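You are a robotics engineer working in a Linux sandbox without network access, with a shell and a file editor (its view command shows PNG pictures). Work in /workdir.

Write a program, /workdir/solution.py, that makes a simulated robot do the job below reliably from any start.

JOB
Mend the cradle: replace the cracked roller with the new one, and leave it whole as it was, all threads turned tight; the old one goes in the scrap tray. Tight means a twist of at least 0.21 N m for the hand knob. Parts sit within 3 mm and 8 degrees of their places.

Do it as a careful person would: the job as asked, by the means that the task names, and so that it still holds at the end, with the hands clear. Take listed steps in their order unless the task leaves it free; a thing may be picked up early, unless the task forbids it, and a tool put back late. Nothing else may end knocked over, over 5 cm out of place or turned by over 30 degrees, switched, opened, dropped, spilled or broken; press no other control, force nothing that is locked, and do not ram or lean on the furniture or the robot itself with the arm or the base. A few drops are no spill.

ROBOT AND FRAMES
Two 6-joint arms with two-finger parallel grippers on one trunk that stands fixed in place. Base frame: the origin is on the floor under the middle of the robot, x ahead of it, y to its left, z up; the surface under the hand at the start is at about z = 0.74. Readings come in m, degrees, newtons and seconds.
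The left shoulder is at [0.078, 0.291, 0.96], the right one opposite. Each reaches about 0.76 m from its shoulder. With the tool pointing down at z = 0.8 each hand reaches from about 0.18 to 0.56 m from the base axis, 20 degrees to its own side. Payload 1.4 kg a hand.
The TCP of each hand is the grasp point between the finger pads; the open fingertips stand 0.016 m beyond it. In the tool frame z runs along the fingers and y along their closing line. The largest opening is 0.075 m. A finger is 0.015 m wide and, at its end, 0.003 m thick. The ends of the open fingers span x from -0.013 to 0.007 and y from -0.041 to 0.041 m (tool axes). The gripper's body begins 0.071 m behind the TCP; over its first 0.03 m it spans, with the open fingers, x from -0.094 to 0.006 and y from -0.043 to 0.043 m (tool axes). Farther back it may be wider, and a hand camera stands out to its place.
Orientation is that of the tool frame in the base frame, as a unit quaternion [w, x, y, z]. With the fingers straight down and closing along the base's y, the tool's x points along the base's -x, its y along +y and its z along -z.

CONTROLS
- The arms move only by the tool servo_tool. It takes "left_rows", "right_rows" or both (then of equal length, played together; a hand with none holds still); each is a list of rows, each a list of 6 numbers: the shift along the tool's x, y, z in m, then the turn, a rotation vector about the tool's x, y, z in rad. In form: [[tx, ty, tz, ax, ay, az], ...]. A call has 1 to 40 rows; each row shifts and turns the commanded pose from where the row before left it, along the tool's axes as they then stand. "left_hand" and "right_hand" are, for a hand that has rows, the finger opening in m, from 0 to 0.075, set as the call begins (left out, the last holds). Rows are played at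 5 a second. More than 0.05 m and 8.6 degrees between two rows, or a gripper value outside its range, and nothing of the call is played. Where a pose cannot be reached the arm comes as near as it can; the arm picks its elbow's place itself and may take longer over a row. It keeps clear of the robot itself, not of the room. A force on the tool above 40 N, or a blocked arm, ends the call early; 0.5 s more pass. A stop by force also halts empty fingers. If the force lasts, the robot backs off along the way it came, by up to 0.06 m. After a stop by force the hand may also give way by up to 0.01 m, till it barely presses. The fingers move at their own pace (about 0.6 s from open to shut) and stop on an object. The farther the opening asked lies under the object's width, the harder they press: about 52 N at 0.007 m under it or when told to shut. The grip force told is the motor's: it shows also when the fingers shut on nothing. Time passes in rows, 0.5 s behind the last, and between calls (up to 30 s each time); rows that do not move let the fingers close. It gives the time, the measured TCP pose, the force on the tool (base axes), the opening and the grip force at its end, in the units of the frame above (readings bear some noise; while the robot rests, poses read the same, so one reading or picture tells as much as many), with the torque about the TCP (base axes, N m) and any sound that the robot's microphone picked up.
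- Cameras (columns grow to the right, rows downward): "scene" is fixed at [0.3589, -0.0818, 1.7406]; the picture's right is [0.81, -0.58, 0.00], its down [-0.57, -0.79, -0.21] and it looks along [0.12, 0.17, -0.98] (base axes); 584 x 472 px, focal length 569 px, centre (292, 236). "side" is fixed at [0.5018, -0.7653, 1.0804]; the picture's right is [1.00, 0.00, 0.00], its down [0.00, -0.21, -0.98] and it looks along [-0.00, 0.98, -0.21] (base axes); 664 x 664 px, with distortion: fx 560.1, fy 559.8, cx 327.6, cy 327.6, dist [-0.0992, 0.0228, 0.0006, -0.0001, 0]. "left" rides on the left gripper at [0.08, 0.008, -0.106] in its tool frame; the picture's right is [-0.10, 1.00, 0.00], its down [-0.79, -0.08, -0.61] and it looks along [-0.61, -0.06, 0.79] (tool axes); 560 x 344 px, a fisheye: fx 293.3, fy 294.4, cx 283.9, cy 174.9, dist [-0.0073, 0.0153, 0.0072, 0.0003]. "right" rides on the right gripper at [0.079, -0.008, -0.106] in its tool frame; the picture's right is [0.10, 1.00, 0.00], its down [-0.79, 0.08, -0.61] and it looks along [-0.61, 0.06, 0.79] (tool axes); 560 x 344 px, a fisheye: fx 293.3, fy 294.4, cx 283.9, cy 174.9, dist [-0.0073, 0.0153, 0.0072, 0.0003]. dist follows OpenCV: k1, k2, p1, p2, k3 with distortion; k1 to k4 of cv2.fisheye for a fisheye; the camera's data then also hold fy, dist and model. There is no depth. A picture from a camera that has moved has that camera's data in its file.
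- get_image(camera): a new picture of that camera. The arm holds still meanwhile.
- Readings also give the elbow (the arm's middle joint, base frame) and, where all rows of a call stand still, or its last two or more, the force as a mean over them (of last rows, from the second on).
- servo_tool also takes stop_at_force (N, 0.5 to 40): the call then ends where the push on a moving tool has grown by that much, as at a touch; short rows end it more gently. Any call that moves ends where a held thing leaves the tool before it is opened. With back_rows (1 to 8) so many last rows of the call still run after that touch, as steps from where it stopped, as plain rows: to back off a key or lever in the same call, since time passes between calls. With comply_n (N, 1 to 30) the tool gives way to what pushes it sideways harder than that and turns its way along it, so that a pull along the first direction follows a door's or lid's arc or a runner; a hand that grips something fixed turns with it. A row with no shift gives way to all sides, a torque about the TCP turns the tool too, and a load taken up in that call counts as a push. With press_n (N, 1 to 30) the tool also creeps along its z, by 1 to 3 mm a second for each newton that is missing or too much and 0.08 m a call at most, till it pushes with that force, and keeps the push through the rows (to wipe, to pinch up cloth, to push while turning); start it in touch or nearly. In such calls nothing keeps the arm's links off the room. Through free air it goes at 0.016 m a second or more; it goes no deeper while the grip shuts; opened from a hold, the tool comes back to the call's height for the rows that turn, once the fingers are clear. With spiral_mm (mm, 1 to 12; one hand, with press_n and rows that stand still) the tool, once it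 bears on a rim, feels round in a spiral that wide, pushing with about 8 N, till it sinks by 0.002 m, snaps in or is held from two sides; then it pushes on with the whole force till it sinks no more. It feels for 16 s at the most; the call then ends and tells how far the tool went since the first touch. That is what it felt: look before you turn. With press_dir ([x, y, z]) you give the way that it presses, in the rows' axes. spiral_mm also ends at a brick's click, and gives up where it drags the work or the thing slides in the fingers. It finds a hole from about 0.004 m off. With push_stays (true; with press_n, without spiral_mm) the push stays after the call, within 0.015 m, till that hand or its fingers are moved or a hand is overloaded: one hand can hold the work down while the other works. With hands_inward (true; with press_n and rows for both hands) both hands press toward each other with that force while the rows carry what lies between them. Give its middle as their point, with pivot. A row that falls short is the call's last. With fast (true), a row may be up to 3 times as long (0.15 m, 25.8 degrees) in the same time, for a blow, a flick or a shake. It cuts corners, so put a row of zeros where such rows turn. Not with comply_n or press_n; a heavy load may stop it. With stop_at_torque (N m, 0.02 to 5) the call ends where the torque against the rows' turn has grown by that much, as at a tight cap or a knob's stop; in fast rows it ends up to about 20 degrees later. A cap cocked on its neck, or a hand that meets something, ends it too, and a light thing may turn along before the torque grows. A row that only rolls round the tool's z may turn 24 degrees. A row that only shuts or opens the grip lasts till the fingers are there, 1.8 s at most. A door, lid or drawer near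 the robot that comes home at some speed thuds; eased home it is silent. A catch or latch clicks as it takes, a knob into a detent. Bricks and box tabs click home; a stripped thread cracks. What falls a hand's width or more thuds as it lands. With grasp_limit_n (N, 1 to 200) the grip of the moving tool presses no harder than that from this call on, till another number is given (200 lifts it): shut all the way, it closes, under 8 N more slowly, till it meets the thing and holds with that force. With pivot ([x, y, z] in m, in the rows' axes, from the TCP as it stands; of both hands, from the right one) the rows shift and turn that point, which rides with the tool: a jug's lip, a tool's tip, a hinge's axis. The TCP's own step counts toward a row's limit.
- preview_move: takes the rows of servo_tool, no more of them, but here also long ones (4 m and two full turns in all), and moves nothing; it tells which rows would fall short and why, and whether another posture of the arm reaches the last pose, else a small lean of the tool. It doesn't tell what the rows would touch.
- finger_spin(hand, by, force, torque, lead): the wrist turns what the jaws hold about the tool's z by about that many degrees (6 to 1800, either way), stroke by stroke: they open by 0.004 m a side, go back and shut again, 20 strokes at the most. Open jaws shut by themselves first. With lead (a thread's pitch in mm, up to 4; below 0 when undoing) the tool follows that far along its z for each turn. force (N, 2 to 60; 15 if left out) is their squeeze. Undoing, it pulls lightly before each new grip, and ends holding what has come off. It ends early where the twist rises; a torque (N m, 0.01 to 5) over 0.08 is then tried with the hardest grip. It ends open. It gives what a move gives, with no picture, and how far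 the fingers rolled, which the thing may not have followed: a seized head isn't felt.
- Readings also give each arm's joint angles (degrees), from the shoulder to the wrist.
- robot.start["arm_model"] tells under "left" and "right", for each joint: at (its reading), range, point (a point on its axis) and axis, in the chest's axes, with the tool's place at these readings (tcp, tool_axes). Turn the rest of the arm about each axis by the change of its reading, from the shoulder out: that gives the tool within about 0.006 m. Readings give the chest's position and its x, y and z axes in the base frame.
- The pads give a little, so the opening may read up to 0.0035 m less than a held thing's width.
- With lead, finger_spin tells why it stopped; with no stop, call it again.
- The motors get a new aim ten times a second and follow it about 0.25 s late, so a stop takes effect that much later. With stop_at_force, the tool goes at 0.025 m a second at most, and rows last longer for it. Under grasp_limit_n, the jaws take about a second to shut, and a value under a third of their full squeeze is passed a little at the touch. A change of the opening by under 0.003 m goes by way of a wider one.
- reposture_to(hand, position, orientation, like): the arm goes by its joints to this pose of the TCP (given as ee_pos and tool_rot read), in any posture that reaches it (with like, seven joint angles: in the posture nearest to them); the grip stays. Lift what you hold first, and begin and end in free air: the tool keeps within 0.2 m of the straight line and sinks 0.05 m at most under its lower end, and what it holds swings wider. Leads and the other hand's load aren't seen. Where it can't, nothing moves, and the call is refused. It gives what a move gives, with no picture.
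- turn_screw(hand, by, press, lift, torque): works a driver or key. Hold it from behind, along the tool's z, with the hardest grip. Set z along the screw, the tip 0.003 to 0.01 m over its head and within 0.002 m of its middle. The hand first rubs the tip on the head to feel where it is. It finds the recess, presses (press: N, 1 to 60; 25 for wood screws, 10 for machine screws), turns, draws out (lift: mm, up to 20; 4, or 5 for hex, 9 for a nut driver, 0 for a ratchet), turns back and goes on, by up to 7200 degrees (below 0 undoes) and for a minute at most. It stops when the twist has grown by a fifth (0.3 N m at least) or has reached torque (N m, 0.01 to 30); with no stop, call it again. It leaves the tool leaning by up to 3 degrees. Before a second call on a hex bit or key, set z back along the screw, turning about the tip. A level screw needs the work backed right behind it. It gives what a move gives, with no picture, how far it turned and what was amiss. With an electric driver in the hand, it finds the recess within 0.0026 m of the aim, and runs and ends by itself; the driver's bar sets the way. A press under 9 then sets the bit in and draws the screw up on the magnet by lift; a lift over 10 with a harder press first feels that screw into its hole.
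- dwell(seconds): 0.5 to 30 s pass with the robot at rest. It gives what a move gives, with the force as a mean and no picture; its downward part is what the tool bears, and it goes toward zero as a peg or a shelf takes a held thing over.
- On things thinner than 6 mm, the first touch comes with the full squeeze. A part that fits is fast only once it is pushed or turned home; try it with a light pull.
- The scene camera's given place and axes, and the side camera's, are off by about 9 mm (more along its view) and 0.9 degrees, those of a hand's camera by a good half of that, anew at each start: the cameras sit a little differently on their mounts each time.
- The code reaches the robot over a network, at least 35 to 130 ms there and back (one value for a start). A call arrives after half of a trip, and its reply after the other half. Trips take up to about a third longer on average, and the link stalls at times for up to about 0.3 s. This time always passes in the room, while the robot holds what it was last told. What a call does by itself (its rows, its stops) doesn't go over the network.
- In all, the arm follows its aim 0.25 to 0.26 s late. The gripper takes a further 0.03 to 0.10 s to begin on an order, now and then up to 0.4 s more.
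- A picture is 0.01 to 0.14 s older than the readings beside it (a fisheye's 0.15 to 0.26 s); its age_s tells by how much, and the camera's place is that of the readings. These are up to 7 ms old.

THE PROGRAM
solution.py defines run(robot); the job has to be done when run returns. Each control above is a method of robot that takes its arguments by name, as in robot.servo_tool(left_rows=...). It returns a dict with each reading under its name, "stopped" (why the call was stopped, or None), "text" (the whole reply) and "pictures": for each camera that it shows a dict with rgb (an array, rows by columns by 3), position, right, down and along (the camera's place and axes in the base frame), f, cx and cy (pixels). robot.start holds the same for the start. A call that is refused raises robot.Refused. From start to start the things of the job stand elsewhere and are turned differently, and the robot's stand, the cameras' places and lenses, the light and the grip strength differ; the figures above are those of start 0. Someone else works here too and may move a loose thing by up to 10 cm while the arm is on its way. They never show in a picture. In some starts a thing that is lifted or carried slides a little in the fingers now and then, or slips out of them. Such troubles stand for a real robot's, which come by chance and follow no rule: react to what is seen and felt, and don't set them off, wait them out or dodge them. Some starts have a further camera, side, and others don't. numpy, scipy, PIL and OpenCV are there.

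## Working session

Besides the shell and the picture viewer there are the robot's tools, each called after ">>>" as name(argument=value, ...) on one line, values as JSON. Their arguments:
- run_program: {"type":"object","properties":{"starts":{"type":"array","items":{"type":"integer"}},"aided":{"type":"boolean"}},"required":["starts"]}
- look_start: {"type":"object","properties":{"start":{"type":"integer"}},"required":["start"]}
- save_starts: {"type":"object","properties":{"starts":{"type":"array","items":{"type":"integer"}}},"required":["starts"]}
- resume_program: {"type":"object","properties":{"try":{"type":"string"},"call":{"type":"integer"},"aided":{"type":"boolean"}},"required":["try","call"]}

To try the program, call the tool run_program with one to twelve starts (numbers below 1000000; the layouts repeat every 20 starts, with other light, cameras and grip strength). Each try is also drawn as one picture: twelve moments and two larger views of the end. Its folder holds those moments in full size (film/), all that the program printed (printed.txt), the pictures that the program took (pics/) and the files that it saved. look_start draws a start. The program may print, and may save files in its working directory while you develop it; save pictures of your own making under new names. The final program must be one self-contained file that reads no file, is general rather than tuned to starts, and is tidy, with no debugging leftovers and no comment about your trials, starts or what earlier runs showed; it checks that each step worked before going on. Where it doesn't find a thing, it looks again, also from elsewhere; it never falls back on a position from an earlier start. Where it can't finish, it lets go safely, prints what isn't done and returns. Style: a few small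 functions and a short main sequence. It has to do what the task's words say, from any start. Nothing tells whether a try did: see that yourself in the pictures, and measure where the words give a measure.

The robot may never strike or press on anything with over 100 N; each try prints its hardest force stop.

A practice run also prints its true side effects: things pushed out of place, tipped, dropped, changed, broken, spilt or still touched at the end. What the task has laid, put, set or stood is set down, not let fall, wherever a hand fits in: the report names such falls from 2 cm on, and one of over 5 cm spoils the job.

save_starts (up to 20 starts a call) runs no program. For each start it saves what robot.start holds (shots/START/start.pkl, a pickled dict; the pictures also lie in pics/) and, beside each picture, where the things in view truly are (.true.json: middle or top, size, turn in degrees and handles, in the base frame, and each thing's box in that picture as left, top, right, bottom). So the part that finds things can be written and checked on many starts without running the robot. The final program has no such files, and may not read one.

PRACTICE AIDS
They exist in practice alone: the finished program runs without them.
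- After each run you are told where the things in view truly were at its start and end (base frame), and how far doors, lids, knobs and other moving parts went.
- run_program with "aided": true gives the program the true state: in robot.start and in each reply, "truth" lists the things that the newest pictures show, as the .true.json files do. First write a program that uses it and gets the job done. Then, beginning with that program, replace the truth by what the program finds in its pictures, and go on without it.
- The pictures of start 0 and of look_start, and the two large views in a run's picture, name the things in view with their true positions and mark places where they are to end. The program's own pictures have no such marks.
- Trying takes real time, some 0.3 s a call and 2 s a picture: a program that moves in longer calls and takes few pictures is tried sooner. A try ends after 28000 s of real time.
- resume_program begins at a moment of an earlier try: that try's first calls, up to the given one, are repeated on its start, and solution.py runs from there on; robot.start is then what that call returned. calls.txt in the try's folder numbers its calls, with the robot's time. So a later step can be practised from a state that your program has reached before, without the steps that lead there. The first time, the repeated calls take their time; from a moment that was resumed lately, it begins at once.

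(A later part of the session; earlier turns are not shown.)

```bash
cd /workdir/dev; cat top.py eye.py bench.py plans.py
```

```text
# ------------------------------------------------------------------ the table from above

CELL, CORNER = 0.004, np.array([0.0, -1.0])
GRID = np.dstack([*(np.mgrid[:260, :450] * CELL + CORNER[:, None, None]), np.zeros((260, 450))])


def cells(points):
    index = np.round((points[..., :2] - CORNER) / CELL).astype(int).clip(0, np.array(GRID.shape[:2]) - 1)
    return index[..., 0], index[..., 1]


def from_above(view, image, z):
    """An image of the view laid on the grid at the height z; NaN outside the picture and where it is hidden."""
    laid = view.sample(image.astype(np.float32), apply(inverse(view.pose), GRID + z * UP))
    for part in view.hiding:
        seen, back = ~np.isnan(laid), inverse(part.at)
        hidden = hides(part.shape, apply(back, GRID[seen] + z * UP), (back @ view.pose)[:3, 3])
        laid[seen] = np.where(hidden, np.nan, laid[seen])
    return laid


def grown(mask, radius):
    return ndimage.distance_transform_edt(~mask) * CELL <= radius if mask.any() else mask


def around(T, radius):
    return np.linalg.norm((GRID - T[:3, 3])[..., :2], axis=2) < radius


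def under(parts, points=GRID):
    """Which of the points lie under the boxes of upright parts."""
    local = [(apply(inverse(part.at), points)[..., :2], part.shape.box[:, :2]) for part in parts]
    return sum((((xy >= box[0]) & (xy <= box[1])).all(-1) for xy, box in local), np.zeros(points.shape[:-1], bool))


def template(parts, paint, patch):
    """The cells that parts fill with this paint, counted against those next to them. "any" is their edge."""
    inside = np.any([under([part], patch) & part.shape.holds(apply(inverse(part.at), patch) * [1, 1, 0])
                     for part in parts if part.paint == paint], axis=0)
    if paint == "any":
        inside = grown(inside, CELL) & grown(~inside, CELL)
    fringe = grown(inside, 0.012) & ~inside
    return inside / inside.sum() - fringe / fringe.sum()


def search(maps, parts, headings, allowed):
    """For each heading, the allowed place where parts best match the maps of their paints: (score, pose), best first."""
    reach = int(np.hypot(*corners(parts)[:, :2].T).max() / CELL) + 5
    patch, found = np.dstack([*np.mgrid[-reach:reach + 1, -reach:reach + 1] * CELL, np.zeros((2 * reach + 1,) * 2)]), []
    for angle in headings:
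        score = allowed * np.mean([cv2.filter2D(image, -1, template(placed(yawed(angle), parts), paint, patch))
                                   for paint, image in maps.items()], axis=0)
        index = np.unravel_index(np.argmax(score), score.shape)
        found.append((score[index], shift(*GRID[index] + TABLE * UP) @ yawed(angle)))
    return sorted(found, key=lambda match: -match[0])


def spot(view, parts, headings, allowed=True, unknown=True):
    """Search a picture for a model that stands on the table, by its colours if it has any."""
    marks = [part for part in parts if part.paint in ("green", "brown", "red")] or parts[:1]
    z = TABLE + marks[0].at[2, 3] + marks[0].shape.box[:, 2].mean()
    maps = {paint: np.nan_to_num(from_above(view, view.mask(paint), z), nan=0.3) * unknown
            for paint in {part.paint for part in marks}}
    return search(maps, marks, headings, allowed & unknown)


def bare_table(view, footprints):
    """The cells of the plain surface round things that stand on the table, and a little way past the picture's edge."""
    ring = grown(footprints, 0.06) & ~grown(footprints, 0.02)
    shade = view.sample(view.channels["light"], apply(inverse(view.pose), GRID + TABLE * UP))
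    plain = (from_above(view, view.mask("any"), TABLE) < 0.5) & (shade > 0.55 * np.nanpercentile(shade[ring], 70))
    past, nearest = ndimage.distance_transform_edt(grown(np.isnan(shade), 0.008), return_indices=True)
    labels = ndimage.label(~grown(~plain[tuple(nearest)] | (past * CELL > 0.07), 0.012))[0]
    touching = np.bincount(labels[ring], minlength=labels.max() + 1) > 30
    return grown(touching[labels] & (labels > 0), 0.012)


def find_leaflet(view, bare, known):
    """The leaning leaflet as an obstacle: it begins where the bare table ends in front of its green pictures."""
    green = np.where(known, np.nan, from_above(view, view.mask("green"), TABLE + 0.072))
    pictures = ndimage.binary_opening(green > 0.5)
    if not pictures.any():
        return []
    covered = np.where(np.isnan(from_above(view, view.mask("green"), TABLE)) | known, 0.5, ~bare)
    parts = [Part(Prism([rectangle(0.21, 0.04)], 0, 1), shift(y=0.04), "print")] + [
        Part(Prism([rectangle(0.035, 0.03)], 0, 1), shift(x, 0.036), "green") for x in (0, 0.135)]
    foot = search({"print": covered, "green": np.nan_to_num(green, nan=0.1)}, parts,
                  heading(GRID[pictures].mean(0)) + np.arange(-150, -29, 3), grown(pictures, 0.2))[0][1]
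    return [Part(CARD, foot @ pose(turn=(np.radians(65), 0, 0)))]


# ------------------------------------------------------------------ the cameras

def picture(robot, camera):
    return robot.get_image(camera=camera)["pictures"][camera]


def hand_view(arm, shot, tool):
    """The view of a hand's camera, with the tool at this pose."""
    view = View(shot)
    view.pose, view.hiding = tool @ inverse(arm.mount), placed(tool, fingers(arm.width) + [Part(PALM, np.eye(4))])
    return view


def find_mount(arm, shots):
    """The tool's pose in its camera's frame, from the fingers: they alone stay dark in all the pictures."""
    view = View({**shots[-1], "rgb": np.max([shot["rgb"] for shot in shots], axis=0)})
    doubt = (0.005, 0.005, 0.005, 0.35, 0.35, 0.35)
    return inverse(view.pose) @ fit(view, arm.reading, fingers(arm.width, "dark"), doubt, span=18).pose


def fit_joints(arm, sightings):
    """Set the joints' offsets and the arm's base so that each posture gives the tool pose that was seen in it;
    returns the worst miss that is left."""
    postures, tools = (np.array(x) for x in zip(*sightings))
    scale = np.r_[[0.05] * 6, 0.02, 0.02, 0.005]

    def misses(x):
        arm.true.rest, arm.true.base = arm.told.rest + (x * scale)[:6], shift(*(x * scale)[6:])
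        return arm.true.linearise(tools, postures)[0] / np.repeat([0.0007, 0.004], 3)

    best = optimize.least_squares(lambda x: np.r_[misses(x).ravel(), x], np.zeros(9), loss="soft_l1", f_scale=2)
    return abs(misses(best.x)).max()


def sight(view, expected, parts, doubt, span=0):
    """The best fit of a model; a lone knob's lobes are tried in three positions."""
    phases = (0, 20, 40) if parts[0].shape is LOBES else (0,)
    return max((fit(view, expected, [replace(part, at=part.at @ yawed(phase)) for part in parts], doubt, span)
                for phase in phases), key=Fit.share)


def check_grip(arm, thing):
    if not thing.width[0] < arm.width < thing.width[1]:
        raise Trouble(f"the fingers are not on the {thing.name}")


def track(view, arm, load):
    """Correct the pose of a thing in the fingers, where it may have slid or swivelled."""
    check_grip(arm, load)
    parts, doubt = placed(load.at, load.parts), (0.003, 0.0007, 0.003, 2, 4, 1)
    found = sight(view, arm.pose, parts, doubt)
    if found.share() < 0.8:
        slides = [pose((x, 0, z), (0, np.radians(angle), 0)) for x, z, angle in product(
            (0, -0.008, 0.008), (0, 0.006), (0, -8, 8, -16, 16, -26, 26))]
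        found = max([found] + [sight(view, arm.pose @ slide, parts, doubt) for slide in slides],
                    key=lambda other: other.share() + 0.08 * (other is found))
    say("   hand", load.name, "%.2f" % found.share(), sum(found.seen), err(inverse(arm.pose) @ found.pose, np.eye(4)))  #D
    shot(view, found)  #D
    load.at = inverse(arm.pose) @ found.pose @ load.at
    if found.share() < 0.4:
        raise Trouble(f"the {load.name} has slid in the fingers")

# ------------------------------------------------------------------ the bench: what lies where

class Bench:
    """The arms and the things. Poses are in the frame of the scene camera, to which the arms are calibrated."""

    def __init__(self, robot):
        self.robot = robot
        self.arms, self.hands = [Arm(robot, side) for side in ("left", "right")], []
        self.cradle = Thing("cradle", [Part(WALLS, np.eye(4), "any")] + [Part(PIN, shift(x)) for x in STUDS], 0,
                            (0.004, 0.004, 0.002, 0.5, 0.5, 1.5))
        self.tray, self.old, self.new = scrap_tray(), roller("cracked roller", "brown"), roller("new roller", "green")
        self.sound = [roller("roller", "green") for _ in SLOTS[1:]]
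        self.frame, self.knobs = keeper_frame(), [hand_knob() for _ in STUDS]
        self.things = [self.cradle, self.tray, self.old, self.new, *self.sound, self.frame, *self.knobs]
        self.assemble(0)
        self.trunk, self.leaflet = Part(SLAB, shift(z=0.85)), []
        self.bare, self.kept = np.zeros(GRID.shape[:2], bool), False

    def assemble(self, slot):
        """Set each part's seat in the cradle, with the cracked roller in this slot."""
        rollers = self.sound[:slot] + [self.old] + self.sound[slot:]
        self.seats = {self.frame: shift(z=RIM), **{knob: shift(x, 0, DECK) for knob, x in zip(self.knobs, STUDS)},
                      **{thing: shift(x, 0, AXLE) for thing, x in zip(rollers, SLOTS)}}
        for thing, seat in self.seats.items():
            thing.at, thing.holder = seat, self.cradle
        self.seats[self.new] = self.seats[self.old]

    def seat(self, thing):
        return self.cradle.pose @ self.seats[thing]

    def held(self, holder):
        return [thing for thing in self.things if thing.holder is holder]

    def model(self, thing):
        """A thing's parts with those of all that it holds. Of the shut cradle's own edges only the window's are clear."""
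        parts = thing.parts + [part for other in self.held(thing) for part in placed(other.at, other.parts)]
        if self.frame.holder is not thing:
            return parts
        return [replace(part, paint=None) if part.paint == "any" else part for part in parts] + [
            Part(WINDOW, self.frame.at, "light", (0.0005, 0.0005, 0, 0, 0, 0.3), solid=False)]

    def solids(self, but=()):
        """The parts of all that has been found and that no hand holds, where they are."""
        return [part for thing in self.held(None) if thing.at is not None for other in [thing, *self.held(thing)]
                if thing not in but and other not in but for part in placed(other.pose, other.parts)]

    def clearance(self, arm, q, points):
        """How far points that ride with the tool stay from obstacles, in each posture. The robot goes by its
        readings when it keeps clear of itself."""
        return np.minimum(distance(self.solids() + self.leaflet + [self.trunk], apply(arm.true.forward(q), points)),
                          distance(BODY, apply(arm.told.forward(q), points)))

    def find(self, view, thing, radius, lost):
        """Search a picture for a lost thing on the table, within a radius of where it was last."""
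        allowed, headings = True, np.arange(0, 180, 6)
        if thing.at is not None:
            allowed, headings = around(thing.at, radius), heading(thing.at[:, 0]) + headings - 90
        elif thing is self.cradle:
            self.assemble(max(range(3), key=lambda slot: self.assemble(slot) or spot(view, self.model(thing), headings)[0][0]))
        model, unknown = placed(shift(z=thing.height), self.model(thing)), ~grown(under(self.solids(lost + [self.frame, self.tray])), 0.006)
        fits = [(score, fit(view, place, model, (0.006, 0.006, 0, 0, 0, 4), reaches=(6, 4, 3, 2, 2)))
                for score, place in spot(view, model, headings[:1] if thing in self.knobs else headings, allowed, unknown)[:4]]
        score, found = max(fits, key=lambda match: match[0] + match[1].share())
        say("   find", thing.name, radius, "%.2f %.2f" % (score, found.share()), sum(found.seen), versus(self, thing, found.pose @ shift(z=thing.height)))  #D
        if score > 0.15 and score + found.share() > 0.95:
            thing.at = found.pose @ shift(z=thing.height)
            lost.remove(thing)

    def survey(self):
        """Find all loose things: from above, with the arms out of the way, and what is hidden there from the hands."""
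        for arm in self.arms:
            park(self, arm)
        view, lost = View(picture(self.robot, "scene")), self.held(None)
        self.trunk.at = max((fit(view, shift(x, 0, 0.85), [Part(SLAB, np.eye(4), "dark")], (0.01, 0, 0, 0, 0, 1))
                             for x in (0, -0.015, 0.015)), key=lambda found: found.share() - 10 * abs(found.pose[0, 3])).pose
        view.hiding = self.leaflet + placed(shift(x=0.008), [self.trunk])
        for radius, thing in product((0.03, 0.4), self.held(None)):
            if thing in lost:
                self.find(view, thing, radius, lost)
        known, seeds = grown(under(self.solids(lost)), 0.025), under(self.solids(lost + self.things[2:]))
        if seeds.any():
            self.bare = bare_table(view, seeds) | self.bare & known
            self.leaflet = self.leaflet or find_leaflet(view, self.bare, known)
        while lost:
            seek(self, lost[0], lost)

    def look(self, arm, thing=None, span=15):
        """Correct, by the arm's camera, the pose of what its hand holds and that of a thing in view."""
        view = hand_view(arm, picture(self.robot, arm.side), arm.pose)
        hand = view.hiding
        for load in self.held(arm):
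            view.hiding = hand + self.solids()
            track(view, arm, load)
            hand = hand + placed(load.pose, load.parts)
        if thing:
            thing = thing.holder or thing
            view.hiding = hand + self.solids(but=[thing])
            found = sight(view, thing.at if thing.height else upright(thing.at, thing.at[2, 3]), self.model(thing), thing.doubt, span)
            say("   look", thing.name, "%.2f" % found.share(), sum(found.seen), err(found.pose, thing.at))  #D
            shot(view, found)  #D
            if found.share() < 0.45:
                raise Trouble(f"the {thing.name} is not where it was")
            thing.at = found.pose

# ------------------------------------------------------------------ planning

def strain(bench, arm, tools, opening):
    """How awkward each tool pose is; infinite where it is out of reach or the hand would hit something."""
    cost = np.full(tools.shape[:-2], np.inf)
    tilt = np.degrees(np.arccos(np.clip(-tools[..., 2, 2], -1, 1)))
    near = (tilt < 66) & (np.linalg.norm(tools[..., :3, 3] - 0.17 * tools[..., :3, 2] - arm.true.points[0], axis=-1) < 0.62)
    if near.any():
        q, ok = arm.true.solve(tools[near])
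        near[near], hull = ok, hand_hull(opening)
        gap = np.minimum(bench.clearance(arm, q[ok], hull[np.linalg.norm(hull, axis=1) > 0.045]),
                         apply(tools[near], hull)[..., 2].min(-1) - TABLE + 0.012)
        q = np.degrees(q[ok])
        margin = np.minimum(q - np.degrees(arm.true.limits[0]), np.degrees(arm.true.limits[1]) - q).min(-1)
        cost[near] = (tilt[near] / 30 + (np.maximum(0, 58 - q[:, 2]) / 16) ** 2 + (np.maximum(0, 12 - margin) / 6) ** 2
                      + (np.maximum(0, 0.02 - gap) / 0.01) ** 2 + np.where(gap < 0.003, np.inf, 0))
    return cost


def pick_costs(bench, thing, place, hands):
    """The strain of each of a thing's grasps at a place, for each of the hands."""
    return np.array([strain(bench, arm, place @ thing.grasps, thing.opening) + thing.awkward for arm in hands])


def put_costs(bench, thing, goals, hands):
    """The least strain with which each of a thing's grasps, in each of the hands, brings it to one of the goals."""
    alike = len(ROLLS) if thing.parts[0].shape is SPOOL else 1
    grasps = thing.turns[::2] @ thing.grasps[:len(thing.grasps) // alike, None]
    return np.tile([np.min([strain(bench, arm, goal @ grasps, thing.opening).min(1) for goal in goals], axis=0)
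                    for arm in hands], alike)


def free_places(bench, thing):
    """Poses in which a thing would lie on the bare table with room around it, nearest to the cradle first."""
    blocked = ~bench.bare | bench.kept & (thing is not bench.frame) | grown(under(bench.solids(but=[thing])), 0.01)
    for part in bench.leaflet:
        blocked |= grown(under([replace(part, at=upright(part.at, 0))]), 0.01)
    room = ndimage.distance_transform_edt(~blocked) * CELL
    centres = GRID[::5, ::5][room[::5, ::5] > thing.parts[0].shape.box[1, :2].min()] + (TABLE + thing.height) * UP
    centres = centres[np.argsort(np.linalg.norm(centres - bench.cradle.at[:3, 3], axis=1))[:500]]
    headings = {LOBES: [0], SPOOL: range(0, 180, 30), PLATE: range(0, 360, 15)}[thing.parts[0].shape]
    places = np.array([shift(*centre) for centre in centres]).reshape(-1, 1, 4, 4) @ [yawed(h) for h in headings]
    gaps = room[cells(apply(places, corners(thing.parts)))].min(-1)
    places, gaps = places[gaps > 0.004], gaps[gaps > 0.004]
    costs = (np.maximum(0, 0.035 - gaps) / 0.018) ** 2 + np.linalg.norm(places[:, :3, 3] - thing.pose[:3, 3], axis=1) / 0.2
    return places, costs


def best_of(costs, what):
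    if not np.isfinite(costs).any():
        raise Trouble(f"no hand can {what}")
    say("   plan", what, "%.1f" % costs.min())  #D
    return np.unravel_index(np.argmin(costs), costs.shape)


def plan_aside(bench, thing):
    """The hand and grasp that best take a thing to a free place, and that place."""
    picks = pick_costs(bench, thing, thing.pose, bench.hands)
    ways = np.array([(hand, grasp) for hand, row in enumerate(picks) for grasp in np.argsort(row)[:4]])
    places, costs = free_places(bench, thing)
    way, place = best_of(np.array([picks[hand, grasp] + costs + strain(
        bench, bench.hands[hand], places @ thing.grasps[grasp], thing.opening) for hand, grasp in ways]),
        f"put the {thing.name} aside")
    return bench.hands[ways[way, 0]], thing.grasps[ways[way, 1]], places[place]


@dataclass
class Strokes:
    """How a hand turns a knob: tilted so, between two headings."""
    arm: Arm
    tilt: float
    low: float
    high: float


def plan_strokes(bench, knob):
    axis, headings, tilts = shift(*bench.seat(knob)[:3, 3]), np.arange(-180, 181, 5), range(0, 46, 5)
    tools = axis @ knob_grasps(headings, tilts).reshape(len(tilts), -1, 4, 4)
    costs, spans = np.array([strain(bench, arm, tools, knob.opening) for arm in bench.hands]), {180: 0, 120: 1, 60: 3.5}
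    worst = [ndimage.maximum_filter1d(costs, span // 5 + 1, mode="constant", cval=np.inf) + extra for span, extra in spans.items()]
    span, hand, tilt, middle = best_of(np.array(worst), "turn the hand knob")
    half = list(spans)[span] / 2
    say("   strokes", bench.hands[hand].side, tilts[tilt], headings[middle] - half, headings[middle] + half)  #D
    return Strokes(bench.hands[hand], tilts[tilt], headings[middle] - half, headings[middle] + half)
```

```bash
cd /workdir/dev; cat moves.py knobs.py
```

```text
# ------------------------------------------------------------------ getting about

def ladder(arm, q, top):
    """The postures straight above q, up to a height."""
    T = arm.true.forward(q)
    return [q] + arm.postures([shift(z=z) @ T for z in np.arange(top - T[2, 3], 0.003, -0.025)[::-1]], q)


def bowed(arm, start, end, inward):
    """The postures from one to another, with the tool drawn in towards the shoulder on the way."""
    across = np.linspace(start, end, 9)
    tools, bow = arm.true.forward(across), inward * np.sin(np.linspace(0, np.pi, 9))[:, None]
    tools[:, :2, 3] -= unit(tools[:, :2, 3] - arm.true.points[0, :2]) * bow
    return arm.true.solve(tools, across, beyond=0.03)[0][::2] if inward else across[::8]


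def travel(bench, arm, T, chain=None, **options):
    """Bring the tool to the pose T: up, across as low as is safe, and down, where it stays till it swings no more."""
    for other in bench.arms:
        if other is not arm and not chain:
            park(bench, other)
    goal, margin, ways = (chain or arm.true).solve(T)[0], 0.025 if bench.hands else 0.06, []
    hull = np.vstack([hand_hull(OPEN)] + [corners(placed(load.at, load.parts)) for load in bench.held(arm)])
    for level in np.arange(min(arm.pose[2, 3], T[2, 3]), 1.08, 0.012):
        up, down = ladder(arm, arm.q, level), ladder(arm, goal, level)
        for inward in (0, 0.05, 0.1, 0.15, 0.2):
            across = bowed(arm, up[-1], down[-1], inward)
            q = ndimage.zoom(across, (25 / len(across), 1), order=1)
            gap = min(bench.clearance(arm, q, hull).min(), apply(arm.true.forward(q), hull)[..., 2].min() - TABLE, margin)
            ways.append((level + inward / 4 + 2000 * (margin - gap) ** 2, [*up[1:], *across, *down[::-1], *[goal] * 6]))
            ways[-1] += (level, inward, gap)  #D
        if min(way[0] for way in ways) < level + 0.012:
            break
    say("   travel", arm.side, np.array(min(ways, key=lambda way: way[0])[2:]) * 1000, T[:3, 3] * 1000)  #D
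    arm.follow(min(ways, key=lambda way: way[0])[1], **options)
    say("      arrived", err(arm.pose, T)) if bench.held(arm) else 0  #D


def park(bench, arm):
    """Fold an arm to its side, out of the other's way and out of the scene camera's view."""
    if not arm.parked:
        shoulder = arm.told.points[0]
        T = shift(*shoulder[:2], 1.02) @ yawed(80 * np.sign(shoulder[1])) @ shift(0.22) @ pointing(0)
        travel(bench, arm, T, arm.told)
        arm.parked = True


def viewpoint(bench, arm, point, back, extra=0, yaw=0, lean=0):
    """A tool pose from which the hand's camera sees a point, tilted no more than the reach asks for."""
    target = shift(*point)
    tools = np.array([target @ pointing(arm.true.azimuth(target), tilt + extra, lean) @ yawed(yaw * share) @ shift(z=-back)
                      for share in (1, 0.6, 0.3) for tilt in range(0, 60, 3)])
    tools[:, 2, 3] = tools[:, 2, 3].clip(TABLE + 0.15)
    q, ok = arm.true.solve(tools)
    ok &= (q[:, 2] > 0.5) & (bench.clearance(arm, q, hand_hull(OPEN)) > 0.04)
    return tools[np.argmax(ok)] if ok.any() else None


def calibrate(bench, arm):
    """Learn how the arm really stands, from up to six pictures of the cradle; tells whether the arm is of use."""
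    arm.true, cradle, shots = Chain(bench.robot.start, arm.side), bench.cradle.at, []
    for x, *way in ((0, 0.13, 5, 0, 0), (0, 0.1, 0, 0, -15), (0.06, 0.11, 0, 45, 0), (-0.05, 0.08, 10, 70, 0),
                    (0, 0.1, 25, 0, 15), (-0.05, 0.09, 10, -70, 0), (0.05, 0.14, 15, -40, 10), (0, 0.16, 15, 35, -10)):
        T = viewpoint(bench, arm, apply(cradle, [x, 0, DECK]), *way)
        if T is not None and len(shots) < 6:
            travel(bench, arm, T)
            shots.append((arm.posture, picture(bench.robot, arm.side)))
    if len(shots) < 4:
        return False
    arm.mount = find_mount(arm, [shot for _, shot in shots])
    model, sightings, worst = bench.model(bench.cradle), [], np.inf
    for q, shot in shots:
        view, expected = hand_view(arm, shot, arm.true.forward(q)), cradle
        if not sightings:
            expected = spot(view, model, heading(cradle[:, 0]) + np.arange(-12, 13, 4), around(cradle, 0.08))[0][1]
        found = fit(view, expected, model, (0.02, 0.02, 0.02, 5, 5, 5), span=45)
        say("   cal %.2f" % found.share(), err(found.pose, cradle))  #D
        globals()["shot"](view, found)  #D
        if found.share() > 0.55:
            sightings.append((q, cradle @ inverse(found.pose) @ arm.true.forward(q)))
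            worst = fit_joints(arm, sightings)
    say("calib", arm.side, len(sightings), round(worst, 1), np.degrees(arm.true.rest - arm.told.rest), arm.true.base[:3, 3] * 1000)  #D
    if len(sightings) < 4 or worst > 12:
        arm.true = Chain(bench.robot.start, arm.side)
        raise Trouble(f"the {arm.side} hand's pictures of the cradle do not agree")
    return True


def seek(bench, thing, lost):
    """Look for a lost thing with the hands' cameras: over where it was last, then all round."""
    outlooks = [(arm, apply(shift(*arm.true.points[0, :2], TABLE) @ yawed(angle), [reach, 0, 0]))
                for arm in bench.hands or bench.arms for reach in (0.35, 0.55) for angle in (0, -35, 35, -70, 70)]
    if thing.at is not None:
        last = np.r_[thing.at[:2, 3], TABLE]
        outlooks = sorted(outlooks + [(arm, last) for arm in bench.hands], key=lambda outlook: np.linalg.norm(outlook[1] - last))
    for arm, point in outlooks:
        T = viewpoint(bench, arm, point, 0.2)
        if T is not None:
            travel(bench, arm, T, opening=OPEN)
            view = hand_view(arm, picture(bench.robot, arm.side), arm.pose)
            view.hiding += bench.leaflet + [bench.trunk] + bench.solids(lost + [bench.tray])
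            bench.find(view, thing, 0.4, lost)
            if thing not in lost:
                return
    raise Trouble(f"the {thing.name} is nowhere to be seen")


# ------------------------------------------------------------------ taking, laying and fitting things

def reach_for(bench, arm, thing, grasp):
    """Bring the open fingers round a thing, looking at it on the way."""
    travel(bench, arm, thing.pose @ grasp @ shift(z=-0.06), opening=thing.opening)
    bench.look(arm, thing, span=45)
    arm.land(thing.pose @ grasp @ shift(z=-0.028), within=0.004)
    bench.look(arm, thing)
    arm.land(thing.pose @ grasp, tries=3)


def take(bench, arm, thing, grasp):
    say("take", thing.name, arm.side, grasp[:3, 3] * 1000, "tool z", (thing.pose @ grasp)[:3, 2], versus(bench, thing))  #D
    reach_for(bench, arm, thing, grasp)
    arm.grip(0)
    say("   width", arm.width, versus(bench, thing))  #D
    check_grip(arm, thing)
    thing.at, thing.holder = inverse(grasp), arm
    lifted = shift(z=0.035) @ arm.pose
    arm.rise(0.035, step=0.005)
    say("   risen", err(arm.pose, lifted))  #D
    arm.land(lifted, within=0.004, lever=0.1, tries=3)
    bench.look(arm)
    say("   lifted", versus(bench, thing))  #D


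def let_go(arm, thing):
    arm.release(thing.opening)
    arm.follow(arm.line(arm.pose @ shift(z=-0.035)))


def best_turn(bench, thing, goals):
    """The goal, turned in a way that makes no difference to the thing, that suits the hand that holds it best."""
    goals = goals[:, None] @ thing.turns
    return best_of(strain(bench, thing.holder, goals @ inverse(thing.at), thing.opening), f"put the {thing.name} there")


def set_down(bench, thing, place):
    """Lower a held thing onto a place right under it and let go."""
    arm = thing.holder
    arm.land(shift(z=0.012) @ place @ inverse(thing.at), within=0.004, tries=2)
    arm.settle(0.03)
    check_grip(arm, thing)
    if thing.pose[2, 3] > place[2, 3] + 0.015:
        raise Trouble(f"something is in the way under the {thing.name}")
    thing.pass_to(None)
    thing.at = upright(thing.at, thing.at[2, 3])
    let_go(arm, thing)
    say("   laid", thing.name, "dz %.1f" % ((thing.at[2, 3] - place[2, 3]) * 1000), versus(bench, thing))  #D


def lay(bench, thing, place):
    travel(bench, thing.holder, shift(z=0.03) @ place @ inverse(thing.at))
    set_down(bench, thing, place)


def lay_aside(bench, thing):
    """Lay a held thing on the free place that suits its hand best."""
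    places, costs = free_places(bench, thing)
    places = places[:, None] @ thing.turns[::3]
    costs = costs[:, None] + strain(bench, thing.holder, places @ inverse(thing.at), thing.opening)
    lay(bench, thing, places[best_of(costs, f"put the {thing.name} aside")])


def bring_near(bench, thing, goals):
    """Move a thing to a free place from which some hand can take it to one of the goals."""
    picks, puts = pick_costs(bench, thing, thing.pose, bench.hands), put_costs(bench, thing, goals, bench.hands)
    hand, grasp = best_of(picks, f"reach the {thing.name}")
    take(bench, bench.hands[hand], thing, thing.grasps[grasp])
    places, costs = free_places(bench, thing)
    ways = np.transpose(np.unravel_index(np.argsort(puts + thing.awkward, axis=None)[:20], puts.shape))
    costs = costs + np.min([puts[hand, grasp] + strain(bench, bench.hands[hand], places @ thing.grasps[grasp], thing.opening)
                            for hand, grasp in ways], axis=0)
    best = np.argsort(costs)[:300]
    places = places[best, None] @ thing.turns[::3]
    costs = costs[best, None] + strain(bench, thing.holder, places @ inverse(thing.at), thing.opening)
    lay(bench, thing, places[best_of(costs, f"bring the {thing.name} nearer")])


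def carry_costs(bench, thing, goals):
    return pick_costs(bench, thing, thing.pose, bench.hands) + put_costs(bench, thing, goals, bench.hands)


def fetch(bench, thing, goals):
    """Take a thing so that the same hand can bring it to one of the goals."""
    costs = carry_costs(bench, thing, goals)
    if not np.isfinite(costs).any():
        bring_near(bench, thing, goals)
        costs = carry_costs(bench, thing, goals)
    hand, grasp = best_of(costs, f"carry the {thing.name} to its place")
    take(bench, bench.hands[hand], thing, thing.grasps[grasp])


def insert(bench, thing, turn):
    """Fit a held thing into its seat in the cradle."""
    arm, (clear, mouth, seated), lever = thing.holder, thing.heights, np.linalg.norm(thing.feet[0])

    def over_seat(height):
        return shift(z=height) @ bench.seat(thing) @ turn @ inverse(thing.at)

    def heights():
        return (apply(thing.pose, thing.feet) - apply(bench.seat(thing) @ turn, thing.feet))[:, 2]

    travel(bench, arm, over_seat(clear + 0.02))
    bench.look(arm, bench.cradle, span=30)
    arm.land(over_seat(clear + 0.008), within=0.003, lever=lever)
    for _ in range(5):
        for height, within in ((clear, 0.002), (mouth, 0.001)):
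            bench.look(arm, bench.cradle)
            arm.land(over_seat(height), within, lever, tries=6)
        say("   above", err(thing.pose, bench.seat(thing) @ turn), "true", in_cradle(bench, thing))  #D
        for lower in (lambda: arm.settle(mouth + 0.005), arm.feel_for_hole):
            lower()
            bench.look(arm, bench.cradle)
            say("   down", heights() * 1000, "true", in_cradle(bench, thing))  #D
            if heights().max() < seated:
                return
        arm.rise(clear + 0.004 - heights().min())
    raise Trouble(f"the {thing.name} does not go into its place")

# ------------------------------------------------------------------ the hand knobs

def arc(arm, axis, tilt, start, end, step, rise=0.0):
    """The postures that take the fingers round a knob from one heading to another."""
    shares = np.linspace(0, 1, int(np.ceil(abs(end - start) / step)) + 1)[1:]
    return arm.postures([shift(z=rise * s) @ axis @ knob_grasps([start + (end - start) * s], [tilt])[0] for s in shares])


def knob_axis(knob):
    return shift(*knob.pose[:3, 3])


def swing(knob, strokes, start, end):
    """Open the fingers and take them round the knob to the start of a stroke."""
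    arm, axis, step = strokes.arm, knob_axis(knob), np.interp(strokes.tilt, [0, 25], [20, 9])
    arm.grip(knob.opening)
    arm.follow(arc(arm, shift(z=0.007) @ axis, strokes.tilt, start, start + (end - start) / 100, step)
               + arc(arm, shift(z=0.007) @ axis, strokes.tilt, start, end, step), pace=20)
    arm.land(axis @ knob_grasps([end], [strokes.tilt])[0], within=0.003, tries=3)


def engage(bench, knob, strokes, end):
    """Bring the open fingers round a knob on its stud, at this end of the strokes."""
    middle = (strokes.low + strokes.high) / 2
    reach_for(bench, strokes.arm, knob, inverse(knob.pose) @ knob_axis(knob) @ knob_grasps([middle], [strokes.tilt])[0])
    swing(knob, strokes, middle, end)


def comes_off(arm):
    """Whether the knob follows a light pull."""
    before = arm.pose
    arm.rise(0.008, step=0.004)
    say("   pull %.1f" % ((arm.pose[2, 3] - before[2, 3]) * 1000))  #D
    if arm.pose[2, 3] - before[2, 3] > 0.004:
        return True
    arm.follow(arm.line(before, 0.004))
    return False


def unscrew(bench, knob):
    """Turn a knob off its stud and lay it on the table."""
    if knob.holder is bench.cradle:
        strokes = plan_strokes(bench, knob)
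        arm, span = strokes.arm, strokes.high - strokes.low
        engage(bench, knob, strokes, strokes.low)
        for _ in range(int(10 * 360 / span)):
            rise = PITCH * span / 360 * (knob.at[2, 3] < STUD - 0.005)
            arm.grip(0)
            arm.follow(arc(arm, knob_axis(knob), strokes.tilt, strokes.low, strokes.high, 15, rise), pace=20)
            check_grip(arm, knob)
            knob.at = shift(z=rise) @ knob.at
            say("   stroke", arm.width, err(arm.pose, knob_axis(knob) @ knob_grasps([strokes.high], [strokes.tilt])[0]), "true", in_cradle(bench, knob))  #D
            if knob.at[2, 3] > DECK + 5.4 * PITCH and comes_off(arm):
                break
            swing(knob, strokes, strokes.high, strokes.low)
        else:
            raise Trouble("a hand knob does not come off")
        knob.at, knob.holder = inverse(knob_grasps([0], [strokes.tilt])[0]), arm
        arm.rise(0.015)
        bench.look(arm)
        lay_aside(bench, knob)


def tighten(bench, knob, strokes):
    """Turn a knob that the fingers are round down its stud: in long strokes, then in short steps, and in very short
    ones once the twist grows, till it is well past what the job asks for."""
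    arm, now, turned, twists = strokes.arm, strokes.high, 0, [0.08] * 3
    while turned < 9 * 360:
        if now < strokes.low + 3:
            swing(knob, strokes, now, strokes.high)
            now = strokes.high
        if arm.opening:
            arm.grip(0)
        step = 4 if twists[-1] > np.median(twists) + 0.1 else 60 if knob.at[2, 3] > DECK + 1.5 * PITCH else 18
        step = min(step, now - strokes.low)
        arm.follow(arc(arm, knob_axis(knob), strokes.tilt, now, now - step, 8, -PITCH * step / 360))
        check_grip(arm, knob)
        now, turned, knob.at = now - step, turned + step, shift(z=max(-PITCH * step / 360, DECK - knob.at[2, 3])) @ knob.at
        twists.append(arm.twist)
        say("   stroke %.0f now %.0f lag %.1f twist %.2f" % (step, now, (heading(arm.pose[:, 1]) - now) % 180 - 90, arm.twist), arm.width, "true", in_cradle(bench, knob), versus(bench, bench.cradle))  #D
        if twists[-1] > np.median(twists) + 0.33:
            say("   tight", turned, np.array(twists[-12:]), np.median(twists), "true", in_cradle(bench, knob))  #D
            return let_go(arm, knob)
    raise Trouble("a hand knob does not get tight")


def screw_on(bench, knob):
    """Put a knob back on its stud and tighten it."""
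    strokes = plan_strokes(bench, knob)
    if knob.holder is bench.cradle:
        engage(bench, knob, strokes, strokes.high)
    else:
        grasps = knob_grasps(range(0, 360, 15), [strokes.tilt])
        grasp = best_of(strain(bench, strokes.arm, knob.pose @ grasps, knob.opening), "reach the hand knob")
        take(bench, strokes.arm, knob, grasps[grasp])
        insert(bench, knob, yawed(strokes.high + 90 - heading((bench.seat(knob) @ inverse(knob.at))[:, 1])))
        knob.at, knob.holder = shift(z=6.4 * PITCH) @ bench.seats[knob], bench.cradle
    tighten(bench, knob, strokes)
```

```bash
cd /workdir/dev; cat job.py rec.py; cat coll.py ev.py; ls /workdir /workdir/dev; ls -d /workdir/*/ | head -30
```

```text
# ------------------------------------------------------------------ the job

def get_ready(bench):
    """Find the things and calibrate the arms that can get at the cradle."""
    bench.survey()
    hands = [arm for arm in bench.arms if np.linalg.norm((bench.cradle.at[:3, 3] - arm.told.points[0])[:2]) < 0.66]
    bench.hands = [arm for arm in hands if calibrate(bench, arm)]
    if not bench.hands:
        raise Trouble("the cradle is out of reach")


def room_from_trunk(bench, places):
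    """How far a roller that is lowered to these places stays from the trunk."""
    return apply(inverse(bench.trunk.at) @ places, bench.old.feet)[..., 0].min(-1) - SLAB.box[1, 0]


def draw_tray_out(bench, goal):
    """Draw the tray by its rim to a goal a little way off."""
    tray = bench.tray
    if 0.008 < np.linalg.norm(goal - tray.at[:3, 3]) < 0.045:
        hand, grasp = best_of(pick_costs(bench, tray, tray.at, bench.hands), "reach the scrap tray")
        arm = bench.hands[hand]
        reach_for(bench, arm, tray, tray.grasps[grasp])
        arm.grip(0.01)
        way = shift(*(goal - tray.at[:3, 3])[:2])
        arm.follow(arm.line(way @ arm.pose, 0.005))
        tray.at = way @ tray.at
        let_go(arm, tray)
        bench.survey()


def make_room(bench):
    """Get the tray out from under the trunk, if that is where it stands, and keep a place free for the frame."""
    tray = bench.tray.at
    if room_from_trunk(bench, tray) < 0.012:
        attempt(bench, draw_tray_out, apply(tray, [0, 0.035 * np.sign(tray[0, 1]), 0]))
    bench.kept = grown(under(placed(plan_aside(bench, bench.frame)[2], bench.frame.parts)), 0.02)


def lay_new_roller_ready(bench):
    """If the new roller can only be had by an awkward grasp, lay it where it can be taken well."""
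    goals = shift(z=0.02) @ bench.seat(bench.new)[None]
    say("   direct %.1f" % carry_costs(bench, bench.new, goals).min())  #D
    if carry_costs(bench, bench.new, goals).min() > 5:
        bring_near(bench, bench.new, goals)


def lift_frame_off(bench):
    if bench.frame.holder is bench.cradle:
        arm, grasp, _ = plan_aside(bench, bench.frame)
        take(bench, arm, bench.frame, grasp)
        lay_aside(bench, bench.frame)


def in_tray(bench):
    return (abs((inverse(bench.tray.at) @ bench.old.pose)[:2, 3]) < 0.04).all()


def scrap_old_roller(bench):
    old = bench.old
    if in_tray(bench):
        return
    spots = np.array([shift(x, y, old.height + 0.004) for x, y in [(0, 0), *circle(0.012, 4)]])
    room = room_from_trunk(bench, bench.tray.at @ spots)
    spots = spots[room >= min(0.025, room.max())]
    fetch(bench, old, bench.tray.at @ spots)
    index, turn = best_turn(bench, old, bench.tray.at @ spots)
    place = spots[index] @ old.turns[turn]
    travel(bench, old.holder, shift(z=0.06) @ bench.tray.at @ place @ inverse(old.at))
    bench.look(old.holder, bench.tray, span=45)
    set_down(bench, old, bench.tray.at @ place)


def put_back(bench, thing):
    """Fit the new roller or the frame into the cradle."""
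    fetch(bench, thing, bench.seat(thing)[None])
    arm = thing.holder
    insert(bench, thing, thing.turns[best_turn(bench, thing, bench.seat(thing)[None])[1]])
    thing.at, thing.holder = bench.seats[thing], bench.cradle
    let_go(arm, thing)
    say("   put", in_cradle(bench, thing))  #D


def recover(bench):
    """Get both hands empty and clear, and look at the table anew."""
    for arm in bench.arms:
        if arm.parked:
            continue
        for load in bench.held(arm):
            if not load.width[0] < arm.width < load.width[1]:
                load.pass_to(None)
        if not bench.held(arm) and not arm.opening:
            arm.release(min(OPEN, arm.width + 0.014))
        arm.rise(0.03)
        for load in bench.held(arm):
            lay_aside(bench, load)
    bench.survey()


def attempt(bench, step, *arguments):
    """Do a step; after trouble, recover and do it again."""
    for tries_left in range(4, -1, -1):
        try:
            say("STEP", step.__name__)  #D
            if tries_left < 4:
                recover(bench)
            return step(bench, *arguments)
        except Trouble as trouble:
            say("TROUBLE", trouble)  #D
            if not tries_left:
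                raise


def job(robot):
    bench = Bench(robot)
    attempt(bench, get_ready)
    make_room(bench)
    attempt(bench, lay_new_roller_ready)
    for knob in bench.knobs:
        attempt(bench, unscrew, knob)
    attempt(bench, lift_frame_off)
    attempt(bench, scrap_old_roller)
    attempt(bench, put_back, bench.new)
    attempt(bench, put_back, bench.frame)
    for knob in bench.knobs[::-1]:
        attempt(bench, screw_on, knob)
    for arm in bench.hands:
        park(bench, arm)


import pickle, glob, os
np.set_printoptions(precision=2, suppress=True, linewidth=200)
REPLAY = None
class Rec:
    def __init__(s, robot):
        s.robot = robot; s.start = robot.start; s.Refused = robot.Refused; s.notes = []; s.truth = {}; s.t = 0; s.n = 0; s.old = []
        if REPLAY:
            s.old = pickle.load(open(f"/workdir/runs/{REPLAY[0]}/log.pkl", "rb"))[:REPLAY[1] + 1]; s.start = s.old[0][2]
        s.log = [("start", {}, s.start)]
        s.take(s.start)
    def take(s, r):
        s.t = r.get("time_s", s.t)
        if "truth" in r: s.truth = r["truth"]
        if "left_ee_pos" in r: s.last = r
    def __getattr__(s, name):
        def call(**kw):
            s.n += 1
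            if s.n < len(s.old):
                n0, kw0, r2 = s.old[s.n]; assert n0 == name, f"replay differs at {s.n}: {n0} {name}"
                s.log.append(s.old[s.n]); r = dict(r2)
                if r.get("pictures"): r["pictures"] = {c: {**p, "rgb": cv2.imdecode(p["rgb"], 1)} for c, p in r["pictures"].items()}
                s.take(r); return r
            r = getattr(s.robot, name)(**kw); s.take(r)
            r2 = dict(r)
            if r.get("pictures"):
                r2["pictures"] = {c: {**p, "rgb": cv2.imencode(".png", p["rgb"], [cv2.IMWRITE_PNG_COMPRESSION, 1])[1]} for c, p in r["pictures"].items()}
            s.log.append((name, kw, r2))
            if r.get("stopped"): s.say("STOP", r["stopped"])
            return r
        return call
    def say(s, *a):
        s.notes.append(f"[{s.n} {s.t:.0f}s] " + " ".join(str(x) for x in a))
    def dump(s):
        pickle.dump(s.log, open("log.pkl", "wb")); pickle.dump(FITS, open("fits.pkl", "wb")); open("notes.txt", "w").write("\n".join(s.notes) + "\n")
def things(R, name): return [t for t in R.truth if t["name"] == name]
def err(A, B): return np.r_[(A[:3, 3] - B[:3, 3]) * 1000, np.degrees(rotvec(A @ inverse(B)))]
def true_of(bench, thing, T=None):
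    names = {"cradle": "roller cradle", "new roller": "roller"}
    c = things(REC, names.get(thing.name, thing.name))
    if not c: return None
    T = thing.pose if T is None else T
    return min(c, key=lambda t: np.linalg.norm(np.array(t["centre"]) - T[:3, 3]))
def versus(bench, thing, T=None):
    T = thing.pose if T is None else T
    t = true_of(bench, thing, T)
    if t is None: return ""
    return "| truth-me %s yaw %.0f foot %.3f tilt %s" % (((np.array(t["centre"][:2]) - T[:2, 3]) * 1000).round(), (t["yaw"] - heading(T[:, 1]) + 180) % 180 - 90, t["foot_top_z"][0], t["tilt"])
def in_cradle(bench, thing):
    t, c = true_of(bench, thing), true_of(bench, bench.cradle)
    if t is None or c is None: return ""
    yaw = c["yaw"] + 180 * round((heading(bench.cradle.at[:, 0]) - c["yaw"]) / 180)
    p = apply(inverse(shift(*c["centre"][:2], TABLE) @ yawed(yaw) @ bench.seats[thing]), t["centre"]) - [0, 0, {"hand knob": .008, "keeper frame": .015}.get(thing.name, 0)]
    return "%s yaw %.0f tilt %s" % ((p * 1000).round(1), (t["yaw"] - c["yaw"] + 90) % 180 - 90, t["tilt"])
FITS = []
def shot(view, found):
    parts = placed(inverse(view.pose) @ found.pose, found.parts); hiding = placed(inverse(view.pose), view.hiding)
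    uv = [view.pixels(visible_outline(view, p, parts + list(hiding))[0]) for p in parts if p.paint]
    FITS.append((REC.n, np.vstack(uv).astype(np.float32)))
def run(robot):
    global say, REC
    R = REC = Rec(robot); say = R.say
    try: job(R)
    except Exception:
        import traceback; R.say(traceback.format_exc()); print(traceback.format_exc().split("\n")[-2][-120:])
    R.dump()
# collect looks with a held thing over the cradle: python coll.py src out run...
from hz import *
import numpy as np, copy
g=boot(sys.argv[1]); lk=g.Bench.look; D=[]
def spy(b,arm,thing=None,span=15):
    held=b.held(arm); n=g.REC.n+1
    if held and thing is b.cradle:
        e=dict(run=run,n=n,name=held[0].name,side=arm.side,pose=arm.pose,mount=arm.mount,width=arm.width,at=held[0].at,cradle=b.cradle.at,span=span,q=arm.posture,
          seats={b.things.index(t):s for t,s in b.seats.items()},state=[(t.at,'c' if t.holder is b.cradle else 'a' if t.holder is arm else None) for t in b.things],index=b.things.index(held[0]))
        try: lk(b,arm,thing,span)
        finally:
            e.update(truth=g.REC.truth,shot=g.REC.log[n][2]['pictures'][arm.side],at2=held[0].at,cradle2=b.cradle.at); D.append(e)
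    else: lk(b,arm,thing,span)
g.Bench.look=spy
for run in sys.argv[3:]:
    try: replay(g,run)
    except Exception as e: print(run,repr(e))
pickle.dump(D,open(sys.argv[2],'wb')); print(len(D))
from hz import *
import numpy as np,cv2
g=boot('/workdir/solution.py'); globals().update({k:v for k,v in g.__dict__.items() if not k.startswith('__')})
D=sum((pickle.load(open(f,'rb')) for f in ('/tmp/c1.pkl','/tmp/c2.pkl')),[])
def true_rel(e):
    c=[t for t in e['truth'] if t['name']=='roller cradle']; T=e['pose']@e['at2']
    k=[t for t in e['truth'] if t['name']=={'new roller':'roller'}.get(e['name'],e['name'])]
    if not c or not k: return None
    c=c[0]; t=min(k,key=lambda t:np.linalg.norm(np.array(t['centre'])-T[:3,3]))
    yaw=c['yaw']+180*round((heading(e['cradle2'][:,0])-c['yaw'])/180)
    p=apply(inverse(shift(*c['centre'][:2],TABLE)@yawed(yaw)),t['centre'])-[0,0,{'hand knob':.008,'keeper frame':.015}.get(e['name'],0)]
    return p if np.linalg.norm(p-(inverse(e['cradle2'])@T)[:3,3])<.02 else None
def in_cam(e,at,cradle):
    p=true_rel(e); est=(inverse(cradle)@e['pose']@at)[:3,3]; cam=inverse(cradle)@e['pose']@inverse(e['mount'])
    ray=unit(est-cam[:3,3]); side=unit(np.cross(ray,UP)); fw=np.cross(UP,side); d=(est-p)*1000
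    return np.array([d@fw,d@side,d[2]]),np.degrees(np.arccos(-ray[2]))
def report(res,names=('hand knob',)):
    from itertools import groupby
    allr=[]
    for key,es in groupby([(e,r) for e,r in zip(D,res) if r is not None and e['name'] in names and true_rel(e) is not None],key=lambda x:(x[0]['run'],x[0]['index'])):
        es=list(es); R=np.array([in_cam(e,*r)[0] for e,r in es]); allr.append(R.mean(0))
        print(key[0][4:],es[0][0]['name'][-5:],es[0][0]['n'],len(es),'view %.0f'%in_cam(es[0][0],*es[0][1])[1],'mean fw/side/z',R.mean(0).round(1),'sd',R.std(0).round(1))
    print('rms of means',np.sqrt((np.array(allr)**2).mean(0)).round(2))
if __name__=='__main__':
    for n in ('hand knob','keeper frame','new roller'): report([(e['at2'],e['cradle2']) for e in D],(n,))
/workdir:
dev
pics
runs
shots
solution.py
start0
v

/workdir/dev:
arm.py
bench.py
build.sh
bundle.py
chain.py
coll.py
dry.py
dv.py
err.pkl
ev.py
ex1.py
ex10.py
ex11.py
ex2.py
ex3.py
ex4.py
ex5.py
ex6.py
ex7.py
ex8.py
ex9.py
exl.py
exlib.py
eye.py
f1.py
fake.py
fing.py
fitting.py
fr.pkl
fr.py
fr2.py
geo.py
head.py
hz.py
ih.py
ik.py
job.py
k1.py
kin.py
knobs.py
l1.py
m1.py
m2.py
mk.sh
mont.py
moves.py
ov.py
ovs.py
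parked.pkl
plan.py
plans.py
r1.py
reach.py
reach2.py
rec.py
res.py
rp.py
s1.py
scenes.pkl
shapes.py
t1.py
t10.py
t11.py
t12.py
t13.py
t14.py
t15.py
t16.py
t17.py
t18.py
t2.py
t3.py
t4.py
t5.py
t6.py
t7.py
t8.py
t9.py
things.py
top.py
u1.py
u10.py
u2.py
u3.py
u4.py
u5.py
u6.py
u7.py
u8.py
u9.py
v0.py
v012
v013
v016
v1.py
w1.py
w2.py
w3.py
w4.py
w5.py
w6.py
z1.py
/workdir/dev/
/workdir/pics/
/workdir/runs/
/workdir/shots/
/workdir/start0/
/workdir/v/
```

```bash
cd /workdir/runs; ls | tail -20; f(){ grep -v -E "land|sink|travel| cal |find" $1/notes.txt | awk -F'[][ ]' "(\$2>=$2 && \$2<=$3)" | cut -c1-220; }; ls -d 016*; d=$(ls -d 016*9 | head -1); echo $d; f $d 0 1000 | grep -v stroke | head -80
```

```text
013_start17
013_start2
013_start3
013_start5
013_start7
013_start9
014_start2
015_start2
016_start0
016_start1
016_start11
016_start12
016_start13
016_start14
016_start17
016_start2
016_start3
016_start7
016_start8
016_start9
016_start0
016_start1
016_start11
016_start12
016_start13
016_start14
016_start17
016_start2
016_start3
016_start7
016_start8
016_start9
016_start9
[0 0s] STEP get_ready
[15 45s] calib left 6 2.9 [ 0.5   0.6  -0.18  1.34  0.06 -4.46] [-12.6  -19.18  -4.33]
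[28 82s] calib right 6 2.1 [-0.11 -0.57  0.45 -0.99  0.03  2.36] [ -0.48 -22.45  -0.12]
[28 82s]    plan put the keeper frame aside 5.2
[28 82s] STEP lay_new_roller_ready
[28 82s]    direct 4.6
[28 82s] STEP unscrew
[28 82s]    plan turn the hand knob 7.4
[30 90s]    look cradle 0.82 352 [ 1.68 -0.13  0.27 -0.2   0.03 -0.43]
[32 93s]    look cradle 0.76 319 [-0.77  0.79 -0.41  0.04 -0.04  0.12]
[45 116s] TROUBLE the right arm fell short
[45 116s] STEP unscrew
[48 126s]    plan turn the hand knob 7.4
[50 137s]    look cradle 0.86 323 [ 0.98 -0.56 -0.09 -0.25 -0.14 -0.52]
[52 140s]    look cradle 0.76 316 [-0.23  0.39  0.1  -0.15  0.12 -0.12]
[105 240s] TROUBLE the right arm fell short
[105 240s] STEP unscrew
[109 252s]    plan turn the hand knob 7.4
[111 262s]    look cradle 0.84 343 [ 0.82 -1.11 -0.07 -0.28 -0.04 -0.53]
[113 265s]    look cradle 0.76 321 [ 0.1   1.06  0.05 -0.04  0.05 -0.18]
[136 308s] TROUBLE the right arm fell short
[136 308s] STEP unscrew
[140 320s]    plan turn the hand knob 7.4
[142 331s]    look cradle 0.84 340 [ 0.48 -0.31  0.13 -0.25 -0.06 -0.53]
[144 334s]    look cradle 0.77 331 [ 0.17  0.32  0.28 -0.06  0.11 -0.06]
[177 397s] TROUBLE the right arm fell short
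[177 397s] STEP unscrew
[180 408s]    plan turn the hand knob 7.4
[182 418s]    look cradle 0.92 190 [ 0.94 -0.51  0.87 -0.08 -0.23  0.13]
[185 424s]    look cradle 0.85 192 [ 0.4  -0.08  0.38  0.08 -0.04  0.25]
[251 546s]    pull -0.2
[258 558s]    pull 0.1
[265 570s]    pull -0.0
[272 582s]    pull -0.2
[279 593s]    pull 3.9
[286 604s]    pull 4.7
[288 606s]    hand hand knob 0.79 57 [-5.38 -0.19 -2.44 -0.38 -2.37  0.19]
[288 606s]    plan put the hand knob aside 3.4
[289 614s]       arrived [-9.4  -5.86 -2.13  0.56  0.48 -1.53]
[296 623s]    laid hand knob dz 6.9 | truth-me [ 1. 24.] yaw 62 foot 0.740 tilt 0
[296 623s] STEP unscrew
[296 623s]    plan turn the hand knob 0.0
[298 628s]    look cradle 0.78 327 [-3.87  1.45 -3.09  0.31  0.63 -0.72]
[300 631s]    look cradle 0.67 210 [ 1.39 -0.76  0.18 -0.04  0.13  0.  ]
[357 754s]    pull 0.1
[364 768s]    pull 0.1
[371 782s]    pull 6.0
[373 783s]    hand hand knob 0.93 45 [-2.07 -0.09  0.18  0.16 -0.07  0.02]
[373 783s]    plan put the hand knob aside 0.8
[374 788s]       arrived [-4.4  -3.04 -1.61  0.42 -0.03 -0.56]
[383 798s]    laid hand knob dz -1.8 | truth-me [ 5. 23.] yaw 76 foot 0.740 tilt 0
[383 798s] STEP lift_frame_off
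[383 798s] TROUBLE no hand can put the keeper frame aside
[383 798s] STEP lift_frame_off
[386 808s] TROUBLE no hand can put the keeper frame aside
[386 808s] STEP lift_frame_off
[387 808s] TROUBLE no hand can put the keeper frame aside
[387 808s] STEP lift_frame_off
[388 808s] TROUBLE no hand can put the keeper frame aside
[388 808s] STEP lift_frame_off
[389 808s] TROUBLE no hand can put the keeper frame aside
[389 808s] Traceback (most recent call last):
```

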